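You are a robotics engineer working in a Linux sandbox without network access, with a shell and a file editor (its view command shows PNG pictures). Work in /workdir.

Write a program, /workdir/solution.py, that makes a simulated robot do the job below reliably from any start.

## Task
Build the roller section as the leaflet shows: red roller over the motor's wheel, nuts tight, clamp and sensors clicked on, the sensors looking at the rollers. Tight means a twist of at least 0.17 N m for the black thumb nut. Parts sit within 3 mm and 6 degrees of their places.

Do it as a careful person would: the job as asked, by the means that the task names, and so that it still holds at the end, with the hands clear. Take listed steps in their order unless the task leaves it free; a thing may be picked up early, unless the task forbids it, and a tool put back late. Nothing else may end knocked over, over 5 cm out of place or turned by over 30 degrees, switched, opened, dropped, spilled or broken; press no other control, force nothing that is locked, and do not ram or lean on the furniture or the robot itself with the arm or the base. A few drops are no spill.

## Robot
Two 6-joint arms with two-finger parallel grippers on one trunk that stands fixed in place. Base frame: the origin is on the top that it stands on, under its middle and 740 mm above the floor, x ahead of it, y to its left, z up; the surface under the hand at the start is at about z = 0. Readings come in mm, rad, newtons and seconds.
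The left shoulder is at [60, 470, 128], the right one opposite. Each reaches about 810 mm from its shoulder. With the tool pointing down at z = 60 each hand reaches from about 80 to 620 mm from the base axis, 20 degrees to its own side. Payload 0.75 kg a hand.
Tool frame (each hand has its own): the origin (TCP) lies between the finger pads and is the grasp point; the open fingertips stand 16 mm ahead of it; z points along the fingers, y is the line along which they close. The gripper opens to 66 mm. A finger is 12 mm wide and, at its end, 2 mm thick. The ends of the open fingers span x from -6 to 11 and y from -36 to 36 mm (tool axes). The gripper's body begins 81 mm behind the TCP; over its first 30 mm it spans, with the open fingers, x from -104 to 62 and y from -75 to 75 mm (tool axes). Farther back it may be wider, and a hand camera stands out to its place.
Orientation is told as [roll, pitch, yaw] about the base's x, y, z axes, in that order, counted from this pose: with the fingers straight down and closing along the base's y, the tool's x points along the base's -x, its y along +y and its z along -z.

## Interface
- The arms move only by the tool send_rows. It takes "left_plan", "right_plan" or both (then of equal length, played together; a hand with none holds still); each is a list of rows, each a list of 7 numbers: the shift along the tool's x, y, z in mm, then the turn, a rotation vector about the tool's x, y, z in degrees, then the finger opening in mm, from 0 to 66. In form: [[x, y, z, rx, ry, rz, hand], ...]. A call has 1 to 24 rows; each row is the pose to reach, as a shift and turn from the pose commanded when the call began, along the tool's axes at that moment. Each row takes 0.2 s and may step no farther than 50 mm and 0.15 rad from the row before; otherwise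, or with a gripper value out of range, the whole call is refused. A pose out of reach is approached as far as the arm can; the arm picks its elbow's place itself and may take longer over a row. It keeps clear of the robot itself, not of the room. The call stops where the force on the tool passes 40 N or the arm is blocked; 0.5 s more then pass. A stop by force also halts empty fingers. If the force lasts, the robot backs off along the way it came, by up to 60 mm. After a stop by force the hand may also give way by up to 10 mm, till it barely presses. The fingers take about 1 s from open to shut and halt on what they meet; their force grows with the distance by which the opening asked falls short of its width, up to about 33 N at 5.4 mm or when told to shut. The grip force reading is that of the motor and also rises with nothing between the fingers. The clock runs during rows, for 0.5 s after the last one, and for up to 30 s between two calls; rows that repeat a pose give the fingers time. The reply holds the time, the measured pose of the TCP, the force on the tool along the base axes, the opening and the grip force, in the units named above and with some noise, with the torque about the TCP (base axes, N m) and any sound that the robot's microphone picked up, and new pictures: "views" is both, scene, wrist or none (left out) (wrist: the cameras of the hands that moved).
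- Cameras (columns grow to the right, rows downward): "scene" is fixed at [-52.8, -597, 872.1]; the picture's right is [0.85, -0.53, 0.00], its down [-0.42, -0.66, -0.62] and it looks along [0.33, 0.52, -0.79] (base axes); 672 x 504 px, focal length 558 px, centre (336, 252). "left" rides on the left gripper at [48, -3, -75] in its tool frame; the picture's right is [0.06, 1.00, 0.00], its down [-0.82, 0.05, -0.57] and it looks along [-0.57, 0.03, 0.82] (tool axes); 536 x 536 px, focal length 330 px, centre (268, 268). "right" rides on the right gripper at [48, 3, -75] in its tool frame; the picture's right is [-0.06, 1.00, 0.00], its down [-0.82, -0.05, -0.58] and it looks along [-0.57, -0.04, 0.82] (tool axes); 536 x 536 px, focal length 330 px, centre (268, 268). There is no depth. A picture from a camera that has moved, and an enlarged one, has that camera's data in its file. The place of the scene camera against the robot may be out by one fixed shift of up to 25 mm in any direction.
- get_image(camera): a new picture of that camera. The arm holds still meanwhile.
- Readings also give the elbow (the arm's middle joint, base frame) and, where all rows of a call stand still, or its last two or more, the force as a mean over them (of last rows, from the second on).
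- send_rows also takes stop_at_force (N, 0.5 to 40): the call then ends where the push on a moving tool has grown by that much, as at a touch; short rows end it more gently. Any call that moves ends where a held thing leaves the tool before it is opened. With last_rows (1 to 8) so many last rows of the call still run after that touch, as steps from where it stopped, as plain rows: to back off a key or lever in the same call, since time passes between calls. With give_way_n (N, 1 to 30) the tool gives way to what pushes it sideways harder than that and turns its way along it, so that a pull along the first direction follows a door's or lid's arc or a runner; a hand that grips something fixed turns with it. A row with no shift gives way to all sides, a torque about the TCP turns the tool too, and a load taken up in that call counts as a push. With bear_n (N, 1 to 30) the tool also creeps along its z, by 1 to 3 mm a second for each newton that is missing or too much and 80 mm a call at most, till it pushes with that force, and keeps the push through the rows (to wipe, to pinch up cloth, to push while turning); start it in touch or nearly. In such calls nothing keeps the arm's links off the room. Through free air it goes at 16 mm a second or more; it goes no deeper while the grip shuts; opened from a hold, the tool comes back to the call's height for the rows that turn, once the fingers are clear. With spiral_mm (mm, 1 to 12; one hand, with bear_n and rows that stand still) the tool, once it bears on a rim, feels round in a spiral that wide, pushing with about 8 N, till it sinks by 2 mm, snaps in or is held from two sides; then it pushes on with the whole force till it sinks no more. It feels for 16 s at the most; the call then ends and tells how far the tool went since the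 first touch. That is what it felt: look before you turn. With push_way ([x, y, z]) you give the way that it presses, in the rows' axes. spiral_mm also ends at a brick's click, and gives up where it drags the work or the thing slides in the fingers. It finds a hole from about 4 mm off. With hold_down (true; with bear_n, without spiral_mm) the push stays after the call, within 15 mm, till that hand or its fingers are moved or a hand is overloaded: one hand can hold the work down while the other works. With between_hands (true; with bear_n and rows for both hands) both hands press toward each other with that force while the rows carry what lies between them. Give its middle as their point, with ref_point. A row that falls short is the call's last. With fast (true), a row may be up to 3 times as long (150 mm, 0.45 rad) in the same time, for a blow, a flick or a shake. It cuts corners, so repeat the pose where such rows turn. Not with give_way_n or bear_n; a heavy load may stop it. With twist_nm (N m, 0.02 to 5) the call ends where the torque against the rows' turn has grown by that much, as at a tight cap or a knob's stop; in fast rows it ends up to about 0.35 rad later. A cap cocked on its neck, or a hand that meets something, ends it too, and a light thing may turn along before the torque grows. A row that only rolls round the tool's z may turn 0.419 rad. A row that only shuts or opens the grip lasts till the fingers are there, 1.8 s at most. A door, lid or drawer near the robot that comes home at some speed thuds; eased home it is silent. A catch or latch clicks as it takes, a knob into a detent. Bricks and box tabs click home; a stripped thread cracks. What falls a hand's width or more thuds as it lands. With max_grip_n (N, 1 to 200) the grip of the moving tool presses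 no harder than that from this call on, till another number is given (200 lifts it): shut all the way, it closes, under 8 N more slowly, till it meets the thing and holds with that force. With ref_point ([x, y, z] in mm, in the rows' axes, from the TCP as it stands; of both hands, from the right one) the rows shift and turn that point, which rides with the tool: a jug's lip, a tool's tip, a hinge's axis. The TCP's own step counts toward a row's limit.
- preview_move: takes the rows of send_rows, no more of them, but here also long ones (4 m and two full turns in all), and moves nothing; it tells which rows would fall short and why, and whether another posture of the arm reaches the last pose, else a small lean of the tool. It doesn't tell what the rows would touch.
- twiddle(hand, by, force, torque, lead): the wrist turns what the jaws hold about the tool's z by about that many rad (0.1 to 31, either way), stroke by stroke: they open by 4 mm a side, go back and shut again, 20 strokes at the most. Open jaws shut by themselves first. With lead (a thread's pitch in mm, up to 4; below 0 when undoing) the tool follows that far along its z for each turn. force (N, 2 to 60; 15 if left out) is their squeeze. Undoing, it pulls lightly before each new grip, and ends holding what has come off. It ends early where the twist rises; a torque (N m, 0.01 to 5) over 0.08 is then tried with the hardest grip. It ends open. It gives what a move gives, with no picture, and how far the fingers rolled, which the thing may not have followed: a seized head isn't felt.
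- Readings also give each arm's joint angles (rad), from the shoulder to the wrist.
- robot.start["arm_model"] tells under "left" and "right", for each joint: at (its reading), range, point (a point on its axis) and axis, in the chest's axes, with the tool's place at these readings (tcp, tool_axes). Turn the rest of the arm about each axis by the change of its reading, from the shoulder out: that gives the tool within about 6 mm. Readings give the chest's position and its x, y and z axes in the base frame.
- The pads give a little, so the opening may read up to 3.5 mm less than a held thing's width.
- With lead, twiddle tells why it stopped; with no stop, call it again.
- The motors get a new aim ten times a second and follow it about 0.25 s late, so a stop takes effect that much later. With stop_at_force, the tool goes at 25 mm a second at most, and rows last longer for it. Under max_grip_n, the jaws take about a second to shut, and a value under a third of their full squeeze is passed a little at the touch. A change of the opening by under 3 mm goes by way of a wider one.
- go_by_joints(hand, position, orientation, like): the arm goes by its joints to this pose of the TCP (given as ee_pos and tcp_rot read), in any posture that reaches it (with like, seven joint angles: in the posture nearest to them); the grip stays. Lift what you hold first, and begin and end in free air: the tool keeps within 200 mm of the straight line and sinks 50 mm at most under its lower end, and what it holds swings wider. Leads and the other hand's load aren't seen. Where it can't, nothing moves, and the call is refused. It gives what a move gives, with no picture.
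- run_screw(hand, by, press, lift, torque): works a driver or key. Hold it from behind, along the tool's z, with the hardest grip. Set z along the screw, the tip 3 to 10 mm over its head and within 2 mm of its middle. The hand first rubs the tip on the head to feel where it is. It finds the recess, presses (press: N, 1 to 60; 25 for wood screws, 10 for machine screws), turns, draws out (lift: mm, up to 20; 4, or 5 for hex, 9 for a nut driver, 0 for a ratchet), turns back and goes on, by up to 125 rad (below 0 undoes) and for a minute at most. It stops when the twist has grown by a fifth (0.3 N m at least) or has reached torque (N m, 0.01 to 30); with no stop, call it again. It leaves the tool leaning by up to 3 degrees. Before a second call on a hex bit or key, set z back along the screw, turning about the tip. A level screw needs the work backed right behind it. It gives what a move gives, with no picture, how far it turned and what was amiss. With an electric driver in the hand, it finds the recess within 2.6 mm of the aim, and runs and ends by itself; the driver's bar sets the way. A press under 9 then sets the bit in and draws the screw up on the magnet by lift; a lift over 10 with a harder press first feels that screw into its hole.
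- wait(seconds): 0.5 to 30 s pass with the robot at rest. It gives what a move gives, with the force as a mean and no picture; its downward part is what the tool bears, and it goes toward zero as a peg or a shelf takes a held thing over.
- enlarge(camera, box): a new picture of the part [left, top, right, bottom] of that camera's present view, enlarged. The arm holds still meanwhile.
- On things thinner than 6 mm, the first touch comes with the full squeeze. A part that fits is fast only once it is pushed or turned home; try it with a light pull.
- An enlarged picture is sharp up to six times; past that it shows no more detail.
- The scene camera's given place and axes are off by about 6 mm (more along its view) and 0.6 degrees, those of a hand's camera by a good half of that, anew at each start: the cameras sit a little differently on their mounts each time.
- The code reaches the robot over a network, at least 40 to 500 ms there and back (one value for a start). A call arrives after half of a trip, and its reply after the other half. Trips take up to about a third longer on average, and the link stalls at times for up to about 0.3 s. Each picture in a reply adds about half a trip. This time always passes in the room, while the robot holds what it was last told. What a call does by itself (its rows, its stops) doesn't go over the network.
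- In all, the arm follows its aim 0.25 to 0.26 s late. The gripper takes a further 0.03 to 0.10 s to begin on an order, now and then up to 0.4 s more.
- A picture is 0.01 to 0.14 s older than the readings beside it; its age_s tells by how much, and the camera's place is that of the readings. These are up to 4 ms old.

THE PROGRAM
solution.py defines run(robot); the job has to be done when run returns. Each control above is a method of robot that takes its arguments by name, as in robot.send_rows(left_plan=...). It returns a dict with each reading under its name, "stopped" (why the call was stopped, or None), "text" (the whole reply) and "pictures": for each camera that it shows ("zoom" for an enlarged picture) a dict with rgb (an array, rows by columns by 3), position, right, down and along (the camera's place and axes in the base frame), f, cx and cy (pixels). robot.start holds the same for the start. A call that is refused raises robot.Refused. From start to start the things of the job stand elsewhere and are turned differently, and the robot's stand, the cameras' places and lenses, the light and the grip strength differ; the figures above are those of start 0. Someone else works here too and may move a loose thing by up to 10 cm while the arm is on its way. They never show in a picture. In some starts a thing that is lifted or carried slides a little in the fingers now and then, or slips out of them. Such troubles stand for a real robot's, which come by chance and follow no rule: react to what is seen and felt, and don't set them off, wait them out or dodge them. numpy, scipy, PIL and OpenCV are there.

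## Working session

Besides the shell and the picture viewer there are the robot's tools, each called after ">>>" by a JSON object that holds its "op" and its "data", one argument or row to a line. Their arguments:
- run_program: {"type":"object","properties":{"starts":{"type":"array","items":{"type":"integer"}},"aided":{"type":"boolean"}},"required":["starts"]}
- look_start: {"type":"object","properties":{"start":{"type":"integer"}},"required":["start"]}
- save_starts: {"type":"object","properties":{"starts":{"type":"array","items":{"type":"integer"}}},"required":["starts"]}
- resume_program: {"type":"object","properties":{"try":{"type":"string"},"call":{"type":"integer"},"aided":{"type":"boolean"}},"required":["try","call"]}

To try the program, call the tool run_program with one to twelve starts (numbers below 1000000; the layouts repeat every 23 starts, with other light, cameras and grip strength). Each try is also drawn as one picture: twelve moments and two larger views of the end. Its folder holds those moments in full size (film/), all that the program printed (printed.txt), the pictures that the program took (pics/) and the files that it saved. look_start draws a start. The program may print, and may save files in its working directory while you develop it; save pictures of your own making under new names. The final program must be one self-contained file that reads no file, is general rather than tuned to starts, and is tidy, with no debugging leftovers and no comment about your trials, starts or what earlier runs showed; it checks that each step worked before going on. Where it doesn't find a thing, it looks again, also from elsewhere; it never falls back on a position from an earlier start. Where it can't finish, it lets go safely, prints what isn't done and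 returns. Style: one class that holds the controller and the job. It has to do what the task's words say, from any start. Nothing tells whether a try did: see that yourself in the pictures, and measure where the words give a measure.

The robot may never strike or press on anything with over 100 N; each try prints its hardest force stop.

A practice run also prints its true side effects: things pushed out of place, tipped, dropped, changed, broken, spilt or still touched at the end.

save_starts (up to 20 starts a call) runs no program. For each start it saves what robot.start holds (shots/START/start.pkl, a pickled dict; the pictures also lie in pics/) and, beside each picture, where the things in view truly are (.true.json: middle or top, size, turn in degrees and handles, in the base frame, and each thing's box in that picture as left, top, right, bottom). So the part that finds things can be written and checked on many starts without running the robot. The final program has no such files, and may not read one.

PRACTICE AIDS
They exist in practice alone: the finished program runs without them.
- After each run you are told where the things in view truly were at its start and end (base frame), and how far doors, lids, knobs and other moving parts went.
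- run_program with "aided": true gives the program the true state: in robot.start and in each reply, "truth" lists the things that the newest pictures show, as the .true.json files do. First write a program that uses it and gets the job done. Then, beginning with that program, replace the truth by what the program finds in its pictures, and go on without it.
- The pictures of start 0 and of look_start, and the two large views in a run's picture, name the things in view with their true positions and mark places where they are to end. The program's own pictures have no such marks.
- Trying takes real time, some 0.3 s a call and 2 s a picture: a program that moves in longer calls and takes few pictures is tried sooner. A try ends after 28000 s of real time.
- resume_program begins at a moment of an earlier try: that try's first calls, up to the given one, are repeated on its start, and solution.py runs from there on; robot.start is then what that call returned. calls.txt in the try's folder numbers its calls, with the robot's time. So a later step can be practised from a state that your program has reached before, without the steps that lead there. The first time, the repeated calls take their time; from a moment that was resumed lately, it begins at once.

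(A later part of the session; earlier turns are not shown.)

```bash
cd /workdir; cp dev/solution_027.py solution.py; for s in 4 5 7 3; do echo "=== $s"; cat runs/028_start$s/dev.txt | cut -c1-220 | head -90; done
```

```text
=== 4
   pic [0] l fingers sup 0.67 n 183 move [0.01 3.03 0.66 | -0.19 -0.04 -0.09] sd [0.09 0.06 0.46 | 0.11 0.12 0.09] 
   pic [0] r fingers sup 0.68 n 182 move [1.24 -2.63 1.40 | 0.03 -0.11 0.01] sd [0.09 0.06 0.46 | 0.11 0.12 0.08] 
#2 t=2 cpu=1 find_plate
   pic [5] l plate sup 0.94 n 660 move [-3.33 -2.58 1.25 | 2.49 1.38 -1.81] sd [0.22 0.15 0.45 | 0.29 0.17 0.07] 
#5 t=9 cpu=1 calibrate left
   pic [7] l fingers sup 0.65 n 178 move [-0.01 0.02 -0.07 | -0.01 -0.04 -0.01] sd [0.07 0.04 0.33 | 0.08 0.09 0.07] 
   pic [7] l plate sup 0.95 n 652 move [1.50 3.01 0.83 | 0.14 -0.15 0.10] sd [0.16 0.11 0.36 | 0.21 0.12 0.05] 
   pic [9] l plate sup 0.97 n 637 move [0.19 1.03 0.19 | -0.14 -0.06 0.16] sd [0.11 0.08 0.30 | 0.21 0.13 0.04] 
   pic [11] l plate sup 0.95 n 628 move [0.25 0.49 0.70 | 0.07 0.02 0.00] sd [0.09 0.08 0.28 | 0.16 0.11 0.05] 
   pic [13] l plate sup 0.96 n 799 move [0.93 -0.64 0.27 | -0.05 -0.21 -0.08] sd [0.12 0.06 0.22 | 0.14 0.08 0.04] 
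   pic [15] l fingers sup 0.81 n 182 move [0.00 0.06 -0.01 | -0.01 0.03 0.03] sd [0.06 0.04 0.32 | 0.07 0.08 0.06] 
   pic [15] l plate sup 0.94 n 649 move [0.57 -0.39 0.79 | -0.12 -0.15 -0.03] sd [0.14 0.11 0.27 | 0.12 0.09 0.05] 
   pic [18] l plate sup 0.94 n 581 move [-0.81 -0.33 -0.28 | -0.02 0.15 -0.06] sd [0.11 0.11 0.29 | 0.14 0.12 0.07] 
   pic [20] l plate sup 0.95 n 416 move [-0.38 0.46 -0.25 | 0.06 0.15 0.00] sd [0.09 0.13 0.26 | 0.10 0.09 0.07] 
   pic [23] l plate sup 0.94 n 701 move [-0.13 0.56 0.10 | 0.02 -0.03 0.06] sd [0.09 0.04 0.20 | 0.14 0.10 0.03] 
#23 t=58 cpu=2 calibrate right
   pic [26] r fingers sup 0.61 n 179 move [-0.02 -0.00 -0.02 | 0.00 -0.05 0.02] sd [0.06 0.04 0.33 | 0.09 0.10 0.07] 
   pic [26] r plate sup 0.97 n 578 move [-24.98 0.37 4.47 | 0.41 2.91 0.68] sd [0.21 0.11 0.38 | 0.28 0.17 0.06] 
   pic [28] r plate sup 0.98 n 589 move [-0.46 -0.07 0.39 | -0.12 0.26 -0.34] sd [0.11 0.07 0.30 | 0.22 0.13 0.04] 
   pic [30] r plate sup 0.96 n 522 move [-0.15 0.26 -0.10 | -0.04 0.09 0.06] sd [0.12 0.08 0.31 | 0.16 0.11 0.04] 
   pic [32] r plate sup 0.97 n 768 move [-0.77 -1.21 -0.08 | -0.19 0.18 0.08] sd [0.16 0.06 0.20 | 0.14 0.07 0.04] 
   pic [34] r fingers sup 0.76 n 182 move [0.01 0.01 -0.01 | 0.02 0.02 0.02] sd [0.06 0.04 0.32 | 0.07 0.08 0.06] 
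   pic [34] r plate sup 0.93 n 619 move [0.02 -0.74 0.10 | -0.04 0.09 0.05] sd [0.16 0.10 0.24 | 0.12 0.08 0.05] 
   pic [37] r plate sup 0.96 n 487 move [0.82 -0.41 -0.34 | -0.13 -0.19 0.03] sd [0.19 0.10 0.28 | 0.15 0.12 0.06] 
   pic [39] r plate sup 0.97 n 364 move [0.40 -0.28 -0.33 | 0.03 -0.08 0.02] sd [0.10 0.13 0.27 | 0.10 0.09 0.07] 
   pic [42] r plate sup 0.97 n 676 move [-0.36 0.26 -0.12 | 0.02 -0.03 -0.02] sd [0.12 0.04 0.16 | 0.14 0.08 0.03] 
#42 t=114 cpu=3 survey
#42 t=114 cpu=3 search  
   pic [44] r plate sup 0.78 n 66 move [0.59 -0.23 0.10 | 0.07 0.03 0.09] sd [0.22 0.18 0.70 | 0.13 0.14 0.08] 
   pic [44] r green frame sup 0.95 n 191 move [-3.13 2.14 -0.07 | 0.07 -0.07 -1.23] sd [0.19 0.12 0.38 | 0.14 0.14 0.05] 
   pic [44] r green frame sup 0.95 n 191 move [1.76 0.35 -0.07 | 0.07 -0.07 -1.23] sd [0.19 0.12 0.38 | 0.14 0.14 0.05] 
   pic [44] r stop sup 0.54 n 45 move [0.87 -0.55 -0.12 | 0.03 0.02 -1.18] sd [0.20 0.44 0.74 | 0.21 0.25 0.26] 
   pic [44] r nut sup 0.91 n 21 move [-0.65 -0.30 -0.02 | -0.00 0.00 0.52] sd [0.15 0.26 0.75 | 0.24 0.24 2.91] 
   pic [44] r nut sup 0.90 n 19 move [0.03 -0.07 0.07 | -0.03 0.01 0.81] sd [0.22 0.48 0.86 | 0.24 0.24 4.64] 
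   pic [46] r plate sup 0.00 n 0 move [0.00 0.00 0.00 | 0.00 0.00 0.00] sd [1.20 1.58 1.50 | 0.17 0.17 0.17] 
   pic [46] r stop sup 0.74 n 40 move [-1.25 0.42 -0.07 | 0.00 -0.07 -1.01] sd [0.27 0.26 0.74 | 0.25 0.25 0.20] 
   pic [46] r clamp sup 0.30 n 28 move [-1.50 -1.34 -0.05 | -0.03 -0.07 0.26] sd [0.56 0.45 0.97 | 0.25 0.25 0.82] 
   pic [48] r plate sup 0.92 n 48 move [0.30 -0.64 -0.19 | -0.02 -0.02 0.02] sd [0.51 0.38 0.89 | 0.13 0.11 0.10] 
   pic [48] r clamp sup 0.94 n 35 move [0.31 0.02 0.49 | -0.00 -0.02 -2.40] sd [0.20 0.19 0.83 | 0.21 0.21 0.34] 
   pic [48] r sensor sup 0.80 n 39 move [-1.08 0.28 -0.25 | 0.05 0.03 -0.01] sd [0.25 0.24 0.91 | 0.23 0.22 0.73] 
   pic [48] r sensor sup 0.79 n 39 move [-0.59 0.18 -0.22 | 0.06 0.02 -0.06] sd [0.25 0.24 0.91 | 0.23 0.22 0.73] 
   pic [48] r motor sup 0.25 n 60 move [-0.42 -0.42 -0.10 | -0.01 -0.01 6.63] sd [0.55 0.77 1.05 | 0.23 0.24 0.39] 
   pic [48] r steel roller sup 0.28 n 26 move [0.48 -0.73 0.98 | 0.00 0.02 6.53] sd [1.30 0.76 1.76 | 0.24 0.23 0.72] 
   pic [48] r steel roller sup 0.20 n 27 move [6.32 -3.36 -0.93 | 0.01 -0.02 -0.83] sd [1.29 0.65 1.84 | 0.24 0.23 1.05] 
   pic [48] r nut sup 0.82 n 19 move [0.00 0.19 0.05 | -0.00 0.01 -0.23] sd [0.18 0.15 0.87 | 0.23 0.24 2.57] 
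   pic [48] r nut sup 0.88 n 19 move [0.14 0.51 0.03 | 0.01 -0.01 0.91] sd [0.28 0.40 0.82 | 0.23 0.24 4.33] 
   pic [50] r plate sup 0.90 n 32 move [-0.36 0.69 1.14 | 0.10 0.09 -0.03] sd [0.48 0.37 1.01 | 0.15 0.13 0.11] 
   pic [50] r rail sup 0.83 n 95 move [2.64 0.21 0.23 | -0.11 0.10 -0.65] sd [0.30 0.20 0.75 | 0.24 0.23 0.10] 
   pic [50] r sensor sup 0.89 n 39 move [-0.04 -0.55 -0.17 | 0.00 0.00 0.97] sd [0.16 0.25 0.94 | 0.24 0.24 0.78] 
   pic [50] r sensor sup 0.89 n 39 move [0.34 -0.76 -0.17 | 0.01 0.00 0.99] sd [0.16 0.25 0.94 | 0.24 0.24 0.78] 
   pic [50] r motor sup 0.93 n 49 move [1.56 -0.68 -0.50 | -0.01 -0.00 1.25] sd [0.19 0.14 0.65 | 0.24 0.23 0.23] 
#50 t=138 cpu=8 search  
   pic [53] l plate sup 0.25 n 94 move [0.13 0.15 -0.06 | 0.09 -0.05 -0.05] sd [0.19 0.16 0.76 | 0.13 0.16 0.07] 
   pic [53] l pink frame sup 0.84 n 184 move [1.01 0.01 0.86 | -0.17 -0.08 1.16] sd [0.22 0.14 0.45 | 0.17 0.16 0.06] 
   pic [55] l plate sup 0.00 n 0 move [0.00 0.00 0.00 | 0.00 0.00 0.00] sd [1.78 2.05 1.58 | 0.20 0.18 0.22] 
   pic [55] l stop sup 0.80 n 67 move [-0.82 0.42 0.93 | -0.03 -0.29 1.52] sd [0.28 0.16 0.77 | 0.28 0.25 0.19] 
   pic [57] l plate sup 0.92 n 158 move [0.74 -0.27 0.59 | 0.03 -0.09 -0.06] sd [0.24 0.24 0.53 | 0.13 0.11 0.10] 
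   pic [57] l rail sup 0.57 n 113 move [-1.62 -2.11 -0.14 | -0.07 -0.01 -5.56] sd [0.89 0.18 0.56 | 0.23 0.24 0.12] 
   pic [57] l red roller sup 0.75 n 49 move [-0.72 -1.00 1.91 | -0.03 -0.03 -1.97] sd [0.33 0.21 1.33 | 0.24 0.23 0.26] 
   pic [57] l red roller sup 0.80 n 47 move [-0.51 0.47 1.03 | -0.08 -0.01 -1.96] sd [0.32 0.20 1.31 | 0.24 0.23 0.22] 
   pic [57] l steel roller sup 0.04 n 23 move [0.80 4.32 -0.22 | 0.01 -0.00 0.43] sd [1.03 1.29 1.73 | 0.24 0.23 2.03] 
   pic [57] l steel roller sup 0.89 n 40 move [0.02 0.24 1.24 | -0.07 -0.01 0.19] sd [0.14 0.15 1.24 | 0.24 0.23 0.23] 
   pic [57] l steel roller sup 0.06 n 23 move [3.32 -0.05 0.13 | -0.00 -0.01 1.60] sd [1.24 1.23 1.73 | 0.24 0.23 3.00] 
   pic [57] l steel roller sup 0.87 n 35 move [-0.16 0.26 1.23 | -0.07 -0.02 0.12] sd [0.55 0.18 1.33 | 0.24 0.23 0.25] 
   pic [59] l plate sup 0.55 n 99 move [-0.85 -0.39 -0.58 | -0.07 0.08 -0.01] sd [0.23 0.26 0.72 | 0.12 0.13 0.08] 
   pic [59] l rail sup 0.88 n 93 move [-2.90 -1.47 0.09 | -0.05 -0.05 1.14] sd [0.28 0.15 0.74 | 0.26 0.23 0.08] 
   pic [59] l steel roller sup 0.41 n 33 move [-0.03 2.06 0.33 | -0.01 -0.00 -1.48] sd [0.36 0.64 1.61 | 0.27 0.27 0.42] 
   pic [59] l steel roller sup 0.64 n 30 move [-0.27 0.63 0.85 | -0.08 0.00 -1.66] sd [0.31 0.51 1.45 | 0.26 0.27 0.33] 
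   pic [59] l steel roller sup 0.40 n 33 move [-0.23 1.56 0.33 | -0.01 -0.00 -1.48] sd [0.36 0.64 1.61 | 0.27 0.27 0.42] 
   pic [59] l steel roller sup 0.64 n 30 move [-0.22 0.68 0.84 | -0.08 0.00 -1.65] sd [0.31 0.51 1.45 | 0.26 0.27 0.33] 
   pic [59] l steel roller sup 0.39 n 20 move [-1.91 4.34 0.90 | -0.08 0.01 -2.38] sd [0.59 0.49 1.65 | 0.27 0.27 0.38] 
   pic [59] l steel roller sup 0.73 n 21 move [-1.85 4.09 0.82 | -0.05 0.00 -2.28] sd [0.55 0.52 1.54 | 0.26 0.27 0.30] 
   pic [59] l steel roller sup 0.09 n 18 move [2.61 -0.18 0.13 | -0.02 -0.01 0.65] sd [0.87 2.34 1.86 | 0.27 0.27 1.87] 
   pic [59] l steel roller sup 0.64 n 31 move [1.02 0.48 0.87 | -0.08 -0.00 0.28] sd [0.31 0.51 1.45 | 0.27 0.27 0.33] 
   pic [59] l steel roller sup 0.08 n 17 move [-5.19 -11.24 1.47 | -0.08 0.02 -0.85] sd [1.90 2.45 1.86 | 0.27 0.27 2.56] 
   pic [59] l steel roller sup 0.68 n 20 move [0.73 0.86 1.02 | -0.07 -0.01 0.12] sd [0.56 0.52 1.54 | 0.27 0.27 0.38] 
   pic [59] l steel roller sup 0.04 n 17 move [-2.39 -2.06 0.01 | -0.00 0.01 0.66] sd [1.20 2.05 1.88 | 0.27 0.27 3.49] 
#59 t=166 cpu=11 search  
   pic [61] l plate sup 0.85 n 524 move [0.31 -0.69 0.19 | -0.06 -0.02 -0.02] sd [0.27 0.10 0.42 | 0.12 0.09 0.06] 
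   pic [61] l steel roller sup 0.11 n 11 move [-0.04 0.02 0.01 | 0.00 0.00 5.12] sd [0.92 4.66 1.71 | 0.22 0.23 1.41] 
   pic [61] l steel roller sup 0.33 n 7 move [6.78 -8.30 2.05 | -0.03 -0.03 -1.49] sd [1.22 3.38 1.59 | 0.22 0.23 2.62] 
   pic [63] l plate sup 0.67 n 13 move [0.15 -0.26 0.21 | -0.00 -0.02 -0.02] sd [0.50 0.50 0.74 | 0.14 0.11 0.13] 
   pic [63] l steel roller sup 0.51 n 54 move [-0.90 -1.38 4.26 | 0.03 -0.03 -1.86] sd [0.15 0.11 0.94 | 0.27 0.26 0.26] 
   pic [63] l steel roller sup 0.51 n 54 move [0.26 -1.06 4.26 | 0.02 -0.04 -1.86] sd [0.15 0.11 0.94 | 0.27 0.26 0.26] 
   pic [63] l steel roller sup 0.89 n 49 move [-0.46 -0.50 1.35 | -0.00 -0.01 -1.83] sd [0.12 0.10 0.91 | 0.26 0.26 0.20] 
   pic [63] l steel roller sup 0.88 n 46 move [-0.54 -0.80 1.22 | -0.01 -0.01 -1.82] sd [0.12 0.10 0.97 | 0.27 0.26 0.20] 
   pic [63] l steel roller sup 0.51 n 54 move [0.28 -0.45 4.25 | 0.03 -0.04 -1.86] sd [0.15 0.11 0.94 | 0.27 0.26 0.26] 
   pic [63] l steel roller sup 0.90 n 45 move [0.25 0.08 1.21 | 0.01 -0.01 -1.82] sd [0.12 0.11 0.96 | 0.27 0.26 0.20] 
   pic [63] l steel roller sup 0.09 n 24 move [2.88 2.83 -0.51 | 0.01 -0.02 -1.84] sd [0.96 1.91 1.82 | 0.27 0.26 1.41] 
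   pic [63] l steel roller sup 0.03 n 26 move [2.47 2.92 -0.27 | 0.01 -0.01 -1.29] sd [1.37 2.78 1.83 | 0.27 0.26 1.98] 
=== 5
   pic [0] l fingers sup 0.46 n 182 move [-0.23 1.11 0.09 | -0.03 -0.03 0.32] sd [0.10 0.07 0.49 | 0.12 0.14 0.11] 
   pic [0] r fingers sup 0.68 n 178 move [-5.64 -4.82 2.80 | 0.02 -0.06 -0.08] sd [0.13 0.07 0.58 | 0.12 0.12 0.11] 
#2 t=2 cpu=1 find_plate
   pic [5] l plate sup 0.94 n 694 move [-5.31 -1.54 -0.51 | -0.92 -1.28 -1.32] sd [0.21 0.13 0.39 | 0.26 0.15 0.06] 
#5 t=9 cpu=1 calibrate left
   pic [7] l fingers sup 0.66 n 179 move [-0.11 1.06 -0.46 | -0.01 -0.10 0.29] sd [0.09 0.06 0.46 | 0.10 0.12 0.09] 
   pic [7] l plate sup 0.92 n 667 move [0.51 2.35 -0.12 | -0.04 0.01 0.13] sd [0.16 0.11 0.34 | 0.20 0.11 0.05] 
   pic [9] l plate sup 0.97 n 654 move [1.22 1.47 1.27 | -0.12 -0.23 0.22] sd [0.11 0.08 0.28 | 0.21 0.12 0.04] 
   pic [11] l plate sup 0.95 n 626 move [0.47 0.52 0.81 | 0.04 0.10 0.03] sd [0.09 0.08 0.29 | 0.16 0.11 0.05] 
   pic [13] l plate sup 0.97 n 795 move [0.07 -0.41 0.07 | -0.12 -0.01 -0.02] sd [0.11 0.06 0.21 | 0.14 0.08 0.04] 
   pic [15] l fingers sup 0.83 n 183 move [0.00 0.04 0.02 | -0.01 0.04 0.04] sd [0.06 0.04 0.31 | 0.07 0.08 0.06] 
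   pic [15] l plate sup 0.93 n 631 move [1.03 -0.35 1.38 | -0.25 -0.26 -0.08] sd [0.13 0.11 0.26 | 0.12 0.09 0.05] 
   pic [18] l plate sup 0.94 n 579 move [-0.64 -0.14 -0.22 | 0.03 0.09 0.06] sd [0.11 0.11 0.29 | 0.14 0.12 0.07] 
   pic [20] l plate sup 0.94 n 401 move [-0.16 -0.08 0.08 | -0.07 0.07 -0.01] sd [0.09 0.13 0.27 | 0.10 0.09 0.07] 
   pic [23] l plate sup 0.96 n 703 move [-0.33 0.54 -0.18 | 0.08 0.03 0.04] sd [0.09 0.04 0.20 | 0.14 0.10 0.03] 
#23 t=55 cpu=2 calibrate right
   pic [26] r fingers sup 0.48 n 178 move [-0.04 -0.03 0.13 | 0.03 -0.03 0.00] sd [0.09 0.05 0.38 | 0.09 0.10 0.08] 
   pic [26] r plate sup 0.96 n 733 move [7.40 -2.09 -1.39 | -0.86 0.07 -1.89] sd [0.22 0.16 0.34 | 0.22 0.14 0.07] 
   pic [28] r plate sup 0.98 n 610 move [1.18 0.93 0.01 | 0.11 -0.04 -0.05] sd [0.11 0.07 0.22 | 0.21 0.10 0.04] 
   pic [30] r plate sup 0.97 n 589 move [-0.01 0.28 -0.48 | 0.13 -0.13 0.02] sd [0.12 0.07 0.27 | 0.16 0.10 0.04] 
   pic [32] r plate sup 0.97 n 759 move [0.08 -0.53 -0.17 | -0.01 -0.07 0.06] sd [0.17 0.06 0.20 | 0.14 0.07 0.04] 
   pic [34] r fingers sup 0.76 n 179 move [-0.01 -0.01 0.03 | 0.02 -0.01 0.01] sd [0.08 0.05 0.36 | 0.07 0.08 0.08] 
   pic [34] r plate sup 0.94 n 648 move [-0.57 -0.10 0.23 | -0.08 -0.02 -0.02] sd [0.14 0.10 0.23 | 0.12 0.08 0.05] 
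   pic [37] r plate sup 0.96 n 494 move [0.35 0.26 0.22 | 0.13 0.08 0.01] sd [0.14 0.11 0.28 | 0.14 0.11 0.06] 
   pic [39] r plate sup 0.97 n 365 move [0.20 0.42 0.01 | 0.04 -0.00 -0.04] sd [0.10 0.13 0.26 | 0.09 0.09 0.06] 
   pic [42] r plate sup 0.96 n 763 move [0.11 -0.34 -0.09 | -0.05 -0.05 0.02] sd [0.12 0.04 0.16 | 0.14 0.07 0.03] 
#42 t=108 cpu=3 survey
#42 t=108 cpu=3 search  
   pic [44] r plate sup 0.86 n 64 move [-0.83 0.76 0.65 | 0.08 0.11 -0.11] sd [0.20 0.18 0.63 | 0.13 0.14 0.08] 
   pic [44] r green frame sup 0.95 n 197 move [-0.77 2.18 -0.07 | 0.09 -0.00 1.46] sd [0.20 0.12 0.39 | 0.15 0.14 0.05] 
   pic [44] r stop sup 0.96 n 64 move [0.41 -0.12 -0.23 | -0.04 0.02 1.43] sd [0.47 0.18 0.75 | 0.23 0.22 0.23] 
   pic [44] r nut sup 0.87 n 21 move [-0.05 -0.29 0.05 | -0.02 0.03 -0.23] sd [0.15 0.21 0.72 | 0.24 0.23 4.39] 
   pic [44] r nut sup 0.84 n 21 move [-0.20 -0.06 0.14 | -0.02 0.00 -0.88] sd [0.18 0.32 0.78 | 0.24 0.24 3.58] 
   pic [46] r plate sup 0.00 n 0 move [0.00 0.00 0.00 | 0.00 0.00 0.00] sd [1.21 1.71 1.54 | 0.17 0.16 0.18] 
   pic [46] r red roller sup 0.26 n 42 move [3.97 -2.27 -0.25 | 0.00 -0.03 6.24] sd [1.10 0.46 1.62 | 0.26 0.26 0.45] 
   pic [46] r red roller sup 0.27 n 28 move [-2.07 -2.70 0.44 | 0.01 0.02 0.31] sd [1.07 0.71 1.57 | 0.26 0.26 0.55] 
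   pic [46] r clamp sup 0.12 n 30 move [-1.52 -3.06 0.13 | -0.01 0.06 -3.16] sd [0.50 0.62 0.94 | 0.25 0.25 0.76] 
   pic [48] r plate sup 0.94 n 46 move [-0.26 0.69 0.64 | 0.10 0.07 -0.02] sd [0.49 0.39 0.86 | 0.13 0.11 0.10] 
   pic [48] r clamp sup 0.94 n 35 move [0.12 -0.33 0.56 | -0.03 -0.00 1.55] sd [0.23 0.16 0.83 | 0.22 0.22 0.35] 
   pic [48] r steel roller sup 0.24 n 21 move [-0.82 3.48 0.04 | 0.01 0.00 7.89] sd [1.29 0.84 1.83 | 0.24 0.23 0.79] 
   pic [48] r steel roller sup 0.26 n 29 move [1.18 -4.60 -0.02 | -0.01 -0.00 -5.47] sd [1.21 0.51 1.69 | 0.24 0.23 0.53] 
   pic [48] r nut sup 0.88 n 21 move [0.06 0.63 -0.03 | 0.00 0.01 -2.80] sd [0.16 0.18 0.82 | 0.23 0.24 2.69] 
   pic [48] r nut sup 0.90 n 23 move [0.31 0.57 0.03 | 0.01 0.01 0.88] sd [0.14 0.26 0.80 | 0.23 0.24 2.94] 
   pic [50] r plate sup 0.87 n 72 move [0.35 0.71 -0.54 | 0.03 -0.07 0.03] sd [0.43 0.39 0.90 | 0.15 0.13 0.11] 
   pic [50] r rail sup 0.88 n 69 move [-1.87 4.29 -0.21 | -0.04 -0.03 -1.99] sd [0.26 0.27 0.68 | 0.23 0.23 0.11] 
   pic [50] r sensor sup 0.82 n 38 move [-0.48 0.43 -0.26 | 0.06 0.08 1.24] sd [0.20 0.24 0.90 | 0.24 0.23 0.79] 
   pic [50] r sensor sup 0.85 n 38 move [0.14 -0.07 -0.21 | 0.07 0.07 1.51] sd [0.20 0.24 0.90 | 0.24 0.23 0.79] 
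   pic [50] r sensor sup 0.89 n 41 move [-0.33 0.34 -0.16 | 0.01 0.02 2.01] sd [0.16 0.27 0.85 | 0.24 0.23 0.77] 
   pic [50] r sensor sup 0.89 n 41 move [0.19 -0.05 -0.16 | 0.02 0.02 2.12] sd [0.16 0.27 0.85 | 0.24 0.23 0.77] 
< truncated lines 142-225 >
....24 0.23 0.82] 
   pic [48] r sensor sup 0.73 n 35 move [-0.14 -0.49 -0.06 | 0.03 -0.00 -0.71] sd [0.18 0.17 0.86 | 0.24 0.23 0.82] 
   pic [48] r motor sup 0.25 n 60 move [-3.51 0.01 0.15 | -0.00 -0.01 6.68] sd [0.50 0.78 1.04 | 0.23 0.24 0.40] 
   pic [48] r steel roller sup 0.24 n 21 move [0.90 0.50 -0.16 | 0.00 -0.00 -0.41] sd [1.35 0.84 1.81 | 0.24 0.23 1.08] 
   pic [48] r steel roller sup 0.12 n 30 move [1.11 -0.41 -0.09 | 0.00 -0.00 -0.52] sd [1.34 1.03 1.79 | 0.24 0.23 1.08] 
   pic [48] r nut sup 0.91 n 22 move [-0.31 -0.02 -0.08 | 0.00 0.00 -0.39] sd [0.14 0.22 0.83 | 0.23 0.24 3.02] 
   pic [50] r plate sup 0.91 n 39 move [-0.42 1.23 1.74 | 0.16 0.12 -0.04] sd [0.48 0.40 0.97 | 0.15 0.13 0.11] 
   pic [50] r rail sup 0.88 n 105 move [-0.44 3.72 -0.29 | -0.12 -0.05 -0.06] sd [0.23 0.21 0.67 | 0.24 0.24 0.10] 
   pic [50] r motor sup 0.83 n 63 move [0.08 -0.95 -2.31 | -0.11 0.14 1.94] sd [0.14 0.17 0.72 | 0.24 0.23 0.26] 
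   pic [50] r motor sup 0.16 n 45 move [-9.75 -3.38 1.21 | 0.05 0.07 7.44] sd [2.11 1.22 1.34 | 0.24 0.24 0.69] 
   pic [50] r steel roller sup 0.35 n 8 move [0.58 4.30 -1.13 | 0.03 -0.03 -1.20] sd [1.68 3.17 1.81 | 0.25 0.24 1.65] 
   pic [50] r steel roller sup 0.25 n 14 move [1.12 1.72 -0.68 | 0.02 -0.02 -1.20] sd [1.65 3.73 1.87 | 0.25 0.24 1.42] 
#50 t=133 cpu=8 search  
   pic [53] l plate sup 0.92 n 97 move [0.09 -1.22 1.78 | -0.29 -0.01 -0.17] sd [0.17 0.17 0.69 | 0.11 0.15 0.06] 
   pic [53] l pink frame sup 0.90 n 197 move [0.84 1.24 1.40 | -0.41 -0.05 -0.61] sd [0.21 0.12 0.39 | 0.14 0.16 0.05] 
   pic [53] l pink frame sup 0.91 n 196 move [-2.91 2.68 1.42 | -0.41 -0.07 -0.61] sd [0.21 0.12 0.38 | 0.14 0.15 0.05] 
   pic [53] l red roller sup 0.81 n 55 move [-1.67 -0.71 2.06 | 0.08 -0.04 -0.51] sd [0.59 0.49 1.25 | 0.23 0.24 0.27] 
   pic [53] l red roller sup 0.90 n 53 move [-0.57 0.16 -0.18 | 0.03 0.00 -0.46] sd [0.57 0.45 1.22 | 0.23 0.24 0.23] 
   pic [55] l plate sup 0.00 n 0 move [0.00 0.00 0.00 | 0.00 0.00 0.00] sd [1.15 1.40 1.38 | 0.17 0.17 0.17] 
   pic [55] l stop sup 0.80 n 62 move [-0.96 0.79 1.02 | 0.04 -0.25 -1.96] sd [0.24 0.19 0.71 | 0.26 0.24 0.20] 
   pic [55] l steel roller sup 0.04 n 46 move [5.57 4.77 -0.13 | 0.02 -0.02 5.66] sd [0.52 0.43 1.72 | 0.26 0.26 1.05] 
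   pic [55] l steel roller sup 0.03 n 50 move [0.05 3.39 -0.16 | 0.01 -0.00 1.46] sd [0.39 0.50 1.66 | 0.26 0.26 1.50] 
   pic [57] l plate sup 0.92 n 165 move [1.19 -0.97 1.46 | -0.06 -0.18 -0.03] sd [0.24 0.23 0.52 | 0.13 0.11 0.10] 
   pic [57] l steel roller sup 0.63 n 32 move [-0.73 1.13 0.30 | -0.07 -0.01 0.42] sd [0.14 0.22 1.29 | 0.24 0.23 0.30] 
   pic [57] l steel roller sup 0.83 n 41 move [-0.96 1.20 1.38 | -0.02 -0.02 -0.19] sd [0.24 0.34 1.22 | 0.23 0.23 0.20] 
   pic [57] l steel roller sup 0.04 n 25 move [1.79 0.35 0.08 | -0.00 -0.00 -1.96] sd [0.81 1.61 1.72 | 0.24 0.23 1.69] 
   pic [57] l steel roller sup 0.63 n 27 move [-0.51 1.13 0.91 | -0.06 -0.02 0.30] sd [0.52 0.25 1.42 | 0.24 0.23 0.38] 
   pic [57] l steel roller sup 0.81 n 34 move [-0.32 1.82 -0.17 | 0.02 0.00 -0.20] sd [0.44 0.29 1.25 | 0.24 0.23 0.23] 
   pic [59] l plate sup 0.55 n 99 move [0.21 -1.41 -0.91 | -0.19 0.05 -0.10] sd [0.22 0.28 0.71 | 0.12 0.13 0.08] 
   pic [59] l rail sup 0.88 n 94 move [-0.40 0.35 -0.83 | -0.01 -0.12 0.42] sd [0.33 0.10 0.72 | 0.26 0.23 0.07] 
   pic [59] l steel roller sup 0.29 n 28 move [-0.53 1.39 -0.06 | 0.01 0.00 0.44] sd [0.68 0.40 1.71 | 0.28 0.26 0.52] 
   pic [59] l steel roller sup 0.61 n 28 move [-1.08 0.46 -1.14 | -0.02 0.02 -0.14] sd [0.61 0.36 1.58 | 0.28 0.26 0.37] 
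   pic [59] l steel roller sup 0.17 n 15 move [2.94 0.97 0.04 | -0.01 -0.01 -2.91] sd [1.22 0.89 1.77 | 0.26 0.28 1.68] 
   pic [59] l steel roller sup 0.64 n 27 move [-0.71 1.36 -0.66 | -0.04 0.01 0.33] sd [0.62 0.35 1.60 | 0.28 0.26 0.37] 
   pic [59] l steel roller sup 0.17 n 19 move [-1.99 -10.09 0.69 | -0.04 -0.00 -4.63] sd [1.51 1.57 1.84 | 0.27 0.26 1.55] 
#59 t=160 cpu=11 search  
==== surveyed 59
==== trial nut:90 59
#59 t=160 cpu=20 pick right nut cost 5.46 [324.77 -270.37 20.25 | -29.56 26.10 93.75] w 24 at [ 326.21 -281.92   -0.  ] aside 0 RELAY RIGHTING
   pic [63] r sensor sup 0.60 n 80 move [0.14 -0.35 -1.98 | -0.18 0.31 -1.41] sd [0.45 0.15 0.68 | 0.25 0.25 0.41] 
   pic [63] r sensor sup 0.59 n 97 move [-0.09 -0.08 0.39 | 0.48 0.03 0.41] sd [0.24 0.26 0.54 | 0.23 0.24 0.42] 
   pic [63] r nut sup 0.01 n 50 move [-0.37 0.44 -0.00 | 0.00 0.00 0.43] sd [0.55 0.47 0.61 | 0.28 0.27 4.69] 
   picked False
FAILED nut:90 approach
#63 t=180 cpu=20 recover
#63 t=180 cpu=20 start_afresh right 25
#65 t=184 cpu=20 withdraw
left errors [-0.98  0.01  0.07  4.32 -0.57 -1.71] [-0.09 -0.1   0.24  0.02 -0.1   0.02] [-0.03 -0.1  -0.03 -0.11] mount [0.87 -0.42 1.13 | -0.32 0.11 -0.06] drag [[0.3, 0.4, 0.5, -0.6, 0.6, 0.2], [-0.5, 0.3, 0.4, -0.7, -
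right errors [-0.14 -0.12  0.23 -1.64  1.71 -1.65] [ 0.19  0.03 -0.41 -0.06 -0.08  0.03] [ 0.    0.1   0.14 -0.09] mount [1.42 0.56 0.07 | -0.01 0.10 0.04] drag [[-0.2, -2.2, 0.0, -0.1, -0.0, -0.1], [-0.0, -0.5, -0.0, 0.
=== 3
   pic [0] l fingers sup 0.47 n 199 move [6.37 3.11 -5.18 | 0.08 0.06 0.08] sd [0.07 0.06 0.42 | 0.10 0.13 0.08] 
   pic [0] r fingers sup 0.57 n 194 move [-0.57 0.29 -7.38 | -0.07 0.13 -0.27] sd [0.10 0.07 0.46 | 0.11 0.14 0.11] 
#2 t=2 cpu=0 find_plate
   pic [5] l plate sup 0.86 n 693 move [7.50 -2.66 6.39 | 0.64 1.03 0.78] sd [0.22 0.13 0.40 | 0.28 0.16 0.07] 
#5 t=8 cpu=1 calibrate left
   pic [7] l fingers sup 0.60 n 196 move [5.53 3.17 -3.55 | 0.07 0.03 0.02] sd [0.07 0.06 0.42 | 0.10 0.12 0.08] 
   pic [7] l plate sup 0.92 n 677 move [-0.71 -2.59 0.07 | 0.04 -0.03 -0.01] sd [0.16 0.11 0.37 | 0.21 0.12 0.05] 
   pic [9] l plate sup 0.93 n 668 move [-1.67 1.39 -0.59 | -0.27 -0.06 0.16] sd [0.11 0.08 0.32 | 0.22 0.13 0.04] 
   pic [11] l plate sup 0.94 n 634 move [1.31 -0.55 1.78 | -0.08 0.05 0.01] sd [0.09 0.08 0.28 | 0.16 0.11 0.05] 
   pic [13] l plate sup 0.96 n 801 move [1.33 1.03 0.02 | -0.14 0.01 0.05] sd [0.12 0.06 0.21 | 0.15 0.08 0.04] 
   pic [15] l fingers sup 0.81 n 194 move [0.67 0.14 -0.48 | 0.01 0.07 0.07] sd [0.07 0.05 0.41 | 0.08 0.09 0.08] 
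   pic [15] l plate sup 0.95 n 656 move [0.40 -0.48 0.79 | -0.24 -0.15 -0.08] sd [0.13 0.10 0.24 | 0.11 0.08 0.05] 
   pic [18] l plate sup 0.92 n 588 move [-0.45 0.10 0.01 | 0.01 0.15 0.04] sd [0.11 0.11 0.29 | 0.14 0.12 0.07] 
   pic [20] l plate sup 0.94 n 409 move [-0.40 -0.13 -0.43 | 0.02 0.14 -0.06] sd [0.09 0.13 0.26 | 0.10 0.08 0.07] 
   pic [23] l plate sup 0.95 n 705 move [0.18 0.26 -0.09 | 0.02 -0.01 -0.02] sd [0.09 0.04 0.20 | 0.14 0.11 0.03] 
#23 t=52 cpu=2 calibrate right
   pic [26] r fingers sup 0.55 n 189 move [-0.60 0.32 -7.58 | -0.04 0.04 -0.20] sd [0.10 0.07 0.46 | 0.11 0.14 0.11] 
   pic [26] r plate sup 0.94 n 681 move [-5.15 -7.56 7.34 | -0.24 0.30 2.57] sd [0.20 0.10 0.34 | 0.29 0.14 0.05] 
   pic [28] r plate sup 0.97 n 615 move [3.39 1.28 1.70 | 0.00 0.22 -0.31] sd [0.11 0.07 0.29 | 0.23 0.13 0.04] 
   pic [30] r plate sup 0.95 n 541 move [0.81 0.67 -0.38 | -0.04 0.17 -0.03] sd [0.12 0.08 0.30 | 0.16 0.11 0.04] 
   pic [32] r plate sup 0.98 n 778 move [-2.17 -2.54 -0.19 | -0.05 -0.15 0.06] sd [0.17 0.06 0.21 | 0.16 0.07 0.04] 
   pic [34] r fingers sup 0.65 n 191 move [-0.36 -0.09 -0.40 | -0.01 0.07 -0.18] sd [0.08 0.06 0.39 | 0.09 0.10 0.09] 
   pic [34] r plate sup 0.96 n 627 move [-0.25 -0.22 0.30 | 0.06 0.07 0.00] sd [0.13 0.10 0.22 | 0.11 0.07 0.05] 
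   pic [37] r plate sup 0.96 n 502 move [0.43 -0.15 0.06 | 0.00 0.03 -0.02] sd [0.16 0.11 0.29 | 0.15 0.12 0.06] 
   pic [39] r plate sup 0.97 n 367 move [0.05 0.08 0.15 | 0.08 0.07 0.02] sd [0.10 0.13 0.26 | 0.09 0.08 0.06] 
   pic [42] r plate sup 0.93 n 746 move [0.08 0.33 0.06 | 0.04 -0.03 0.02] sd [0.17 0.04 0.17 | 0.13 0.08 0.03] 
#42 t=102 cpu=3 survey
#42 t=102 cpu=3 search  
   pic [44] r plate sup 0.92 n 75 move [-0.49 -0.04 1.15 | 0.01 0.12 -0.04] sd [0.19 0.15 0.61 | 0.12 0.11 0.08] 
   pic [44] r green frame sup 0.51 n 183 move [-0.62 1.63 0.24 | -0.14 0.00 -0.64] sd [0.41 0.22 0.55 | 0.17 0.21 0.09] 
   pic [44] r stop sup 0.29 n 35 move [-3.02 1.58 0.00 | -0.02 -0.00 -0.46] sd [0.45 0.87 0.80 | 0.23 0.23 0.42] 
   pic [44] r stop sup 0.26 n 61 move [-10.63 -3.17 -0.13 | -0.01 0.06 -3.11] sd [0.31 0.52 0.67 | 0.23 0.23 0.30] 
   pic [44] r sensor sup 0.04 n 40 move [-1.39 1.92 -0.00 | 0.00 0.00 0.33] sd [0.60 0.59 0.74 | 0.23 0.23 3.38] 
   pic [44] r motor sup 0.15 n 56 move [5.67 2.69 0.15 | 0.01 -0.01 1.42] sd [0.67 0.55 0.77 | 0.23 0.23 0.89] 
   pic [44] r steel roller sup 0.22 n 23 move [-2.14 0.40 -0.25 | 0.01 0.01 5.46] sd [0.44 1.40 1.68 | 0.23 0.23 0.85] 
   pic [44] r steel roller sup 0.21 n 24 move [-1.74 -4.36 0.18 | -0.01 0.00 -2.93] sd [0.79 1.36 1.65 | 0.23 0.23 1.60] 
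   pic [44] r nut sup 0.91 n 20 move [-0.26 -0.21 -0.03 | -0.01 -0.00 0.34] sd [0.13 0.17 0.67 | 0.23 0.23 3.34] 
   pic [44] r nut sup 0.88 n 14 move [0.05 1.26 -0.02 | -0.01 -0.02 -1.85] sd [0.17 0.65 0.85 | 0.23 0.23 4.26] 
   pic [44] r nut sup 0.87 n 19 move [-0.53 0.40 -0.08 | -0.00 0.01 1.42] sd [0.25 0.38 0.76 | 0.23 0.23 4.39] 
   pic [46] r plate sup 0.00 n 0 move [0.00 0.00 0.00 | 0.00 0.00 0.00] sd [1.21 1.63 1.47 | 0.16 0.16 0.18] 
   pic [46] r stop sup 0.68 n 66 move [-0.65 0.40 0.34 | -0.01 -0.17 2.47] sd [0.21 0.22 0.69 | 0.26 0.24 0.18] 
   pic [46] r red roller sup 0.29 n 42 move [1.44 2.76 -1.19 | 0.01 -0.03 -1.18] sd [0.73 0.75 1.45 | 0.25 0.25 0.44] 
   pic [46] r red roller sup 0.21 n 46 move [2.07 3.31 -0.10 | -0.05 -0.01 -1.11] sd [0.76 0.80 1.49 | 0.25 0.25 0.50] 
   pic [46] r clamp sup 0.17 n 28 move [0.13 -0.28 0.07 | -0.03 0.03 -5.64] sd [0.40 0.66 0.95 | 0.24 0.24 0.70] 
   pic [48] r plate sup 0.90 n 49 move [-0.01 0.01 0.15 | 0.05 0.02 0.02] sd [0.48 0.39 0.85 | 0.13 0.11 0.10] 
   pic [48] r sensor sup 0.79 n 45 move [0.73 0.32 -0.11 | 0.07 0.06 0.07] sd [0.22 0.16 0.81 | 0.21 0.21 0.60] 
   pic [48] r sensor sup 0.79 n 45 move [0.31 0.38 -0.12 | 0.07 0.06 0.07] sd [0.22 0.16 0.81 | 0.21 0.21 0.60] 
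   pic [48] r sensor sup 0.70 n 38 move [-0.43 -0.15 0.08 | 0.02 -0.00 -0.25] sd [0.18 0.17 0.86 | 0.23 0.23 0.80] 
   pic [48] r sensor sup 0.70 n 38 move [-0.51 0.11 0.08 | 0.02 -0.00 -0.24] sd [0.18 0.17 0.86 | 0.23 0.23 0.80] 
   pic [48] r motor sup 0.07 n 52 move [0.68 -1.48 0.25 | -0.00 0.04 5.25] sd [0.82 0.43 0.98 | 0.23 0.23 0.66] 
   pic [48] r motor sup 0.29 n 54 move [1.49 0.34 0.16 | -0.01 -0.00 7.07] sd [0.63 0.74 1.03 | 0.23 0.24 0.36] 
   pic [48] r steel roller sup 0.21 n 28 move [0.55 -4.45 0.19 | 0.01 -0.00 3.86] sd [0.49 1.39 1.73 | 0.23 0.23 1.00] 
   pic [48] r steel roller sup 0.13 n 23 move [0.47 -3.60 0.38 | -0.01 -0.00 4.15] sd [0.72 1.75 1.79 | 0.23 0.23 1.44] 
   pic [48] r steel roller sup 0.10 n 25 move [0.38 -2.91 -0.10 | -0.01 -0.00 -2.84] sd [1.27 0.53 1.82 | 0.24 0.23 0.67] 
   pic [48] r steel roller sup 0.13 n 24 move [4.03 -1.14 -0.51 | 0.00 -0.01 -4.54] sd [1.26 0.46 1.84 | 0.23 0.23 0.89] 
   pic [48] r nut sup 0.92 n 23 move [0.18 -0.26 -0.11 | 0.00 0.03 -3.58] sd [0.15 0.18 0.83 | 0.23 0.24 2.62] 
   pic [50] r plate sup 0.97 n 64 move [-0.26 -0.63 -0.18 | -0.04 -0.01 0.12] sd [0.42 0.36 0.84 | 0.14 0.13 0.10] 
   pic [50] r rail sup 0.78 n 79 move [2.76 2.23 -0.51 | -0.09 -0.10 1.32] sd [0.40 0.25 0.70 | 0.23 0.22 0.11] 
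   pic [50] r clamp sup 0.93 n 29 move [-0.55 -0.56 0.18 | 0.06 0.03 -1.50] sd [0.20 0.38 0.95 | 0.22 0.22 0.36] 
   pic [50] r motor sup 0.92 n 71 move [2.45 -0.35 -0.38 | 0.10 0.12 2.29] sd [0.23 0.15 0.61 | 0.23 0.21 0.21] 
#50 t=123 cpu=10 search  
   pic [53] l plate sup 0.94 n 98 move [0.11 0.11 -0.47 | 0.03 -0.01 0.09] sd [0.16 0.17 0.68 | 0.11 0.15 0.06] 
   pic [53] l pink frame sup 0.91 n 178 move [-1.65 2.07 0.40 | 0.03 -0.11 -0.02] sd [0.19 0.12 0.40 | 0.14 0.15 0.05] 
   pic [53] l pink frame sup 0.91 n 178 move [-0.52 -0.51 0.41 | 0.03 -0.10 -0.02] sd [0.20 0.12 0.40 | 0.14 0.15 0.05] 
   pic [55] l plate sup 0.00 n 0 move [0.00 0.00 0.00 | 0.00 0.00 0.00] sd [1.16 1.42 1.38 | 0.17 0.17 0.17] 
   pic [55] l stop sup 0.79 n 53 move [-0.05 -0.23 0.56 | -0.12 -0.08 -2.41] sd [0.13 0.29 0.70 | 0.24 0.26 0.20] 
   pic [57] l plate sup 0.92 n 157 move [0.22 0.08 0.37 | -0.02 -0.04 0.03] sd [0.23 0.23 0.50 | 0.13 0.11 0.10] 
   pic [57] l rail sup 0.85 n 99 move [-1.92 0.41 -0.10 | 0.06 0.03 2.02] sd [0.41 0.14 0.57 | 0.23 0.24 0.10] 
   pic [57] l red roller sup 0.79 n 37 move [-0.06 1.18 -0.00 | 0.01 -0.00 -3.05] sd [0.35 0.65 1.63 | 0.23 0.23 0.27] 
   pic [57] l red roller sup 0.82 n 40 move [0.03 1.33 -0.04 | 0.02 -0.00 -3.08] sd [0.34 0.58 1.56 | 0.23 0.23 0.23] 
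   pic [57] l steel roller sup 0.01 n 24 move [1.20 0.27 -0.01 | -0.00 -0.00 1.29] sd [1.05 2.00 1.77 | 0.24 0.23 2.32] 
   pic [57] l steel roller sup 0.73 n 27 move [0.30 -0.68 -0.35 | -0.04 0.01 0.48] sd [0.14 0.38 1.39 | 0.23 0.23 0.29] 
   pic [57] l steel roller sup 0.77 n 48 move [-1.05 -0.83 0.75 | -0.01 -0.01 0.63] sd [0.10 0.12 0.90 | 0.23 0.23 0.24] 
   pic [57] l steel roller sup 0.00 n 27 move [1.16 2.11 -0.11 | 0.00 -0.00 -0.61] sd [2.03 2.34 1.78 | 0.24 0.23 3.53] 
   pic [57] l steel roller sup 0.75 n 40 move [-1.04 -0.35 -0.16 | -0.01 0.00 0.51] sd [0.22 0.13 1.01 | 0.24 0.23 0.29] 
   pic [57] l steel roller sup 0.60 n 32 move [0.29 -0.16 -0.02 | -0.05 0.00 -0.06] sd [0.53 0.36 1.38 | 0.23 0.23 0.31] 
   pic [59] l plate sup 0.34 n 72 move [-0.20 -0.26 0.06 | 0.01 0.03 -0.05] sd [0.20 0.33 0.72 | 0.12 0.13 0.09] 
   pic [59] l steel roller sup 0.25 n 12 move [-1.31 4.83 -0.88 | 0.04 0.02 -2.40] sd [1.62 2.05 1.97 | 0.27 0.26 2.48] 
   pic [59] l steel roller sup 0.08 n 19 move [0.86 -3.16 -0.07 | 0.04 -0.01 2.51] sd [0.68 2.05 1.84 | 0.25 0.27 1.02] 
   pic [59] l steel roller sup 0.00 n 19 move [0.37 -0.32 0.06 | -0.00 -0.00 -0.65] sd [1.85 3.59 1.95 | 0.26 0.27 3.23] 
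   pic [59] l steel roller sup 0.01 n 10 move [-0.42 -0.24 0.02 | -0.00 0.00 -0.02] sd [2.55 4.97 2.02 | 0.26 0.27 3.81] 
#59 t=151 cpu=14 search  
   pic [61] l plate sup 0.87 n 523 move [0.79 -1.28 0.42 | -0.12 -0.10 -0.08] sd [0.26 0.10 0.40 | 0.12 0.08 0.05] 
   pic [61] l green frame sup 0.78 n 102 move [4.10 0.76 -0.22 | -0.12 0.04 -0.67] sd [0.76 0.40 0.54 | 0.19 0.13 0.12] 
   pic [63] l plate sup 0.88 n 21 move [0.09 -0.24 0.14 | 0.01 -0.02 -0.02] sd [0.47 0.55 0.78 | 0.15 0.11 0.14] 
   pic [63] l steel roller sup 0.26 n 15 move [-2.34 0.41 -0.38 | 0.00 0.01 6.29] sd [0.65 1.49 1.67 | 0.22 0.25 0.96] 
   pic [63] l steel roller sup 0.14 n 19 move [-2.67 0.46 -0.15 | -0.00 0.00 5.31] sd [0.66 1.49 1.72 | 0.22 0.25 0.92] 
   pic [63] l steel roller sup 0.04 n 31 move [-1.39 -8.99 0.27 | 0.02 -0.00 -4.68] sd [0.68 1.29 1.72 | 0.25 0.23 1.36] 
   pic [63] l steel roller sup 0.00 n 28 move [-0.16 1.54 -0.09 | 0.00 0.00 0.57] sd [2.27 1.78 1.81 | 0.25 0.23 3.93] 
   pic [63] l steel roller sup 0.71 n 34 move [0.28 1.24 0.31 | -0.02 -0.00 0.60] sd [0.12 0.52 1.40 | 0.25 0.23 0.26] 
```

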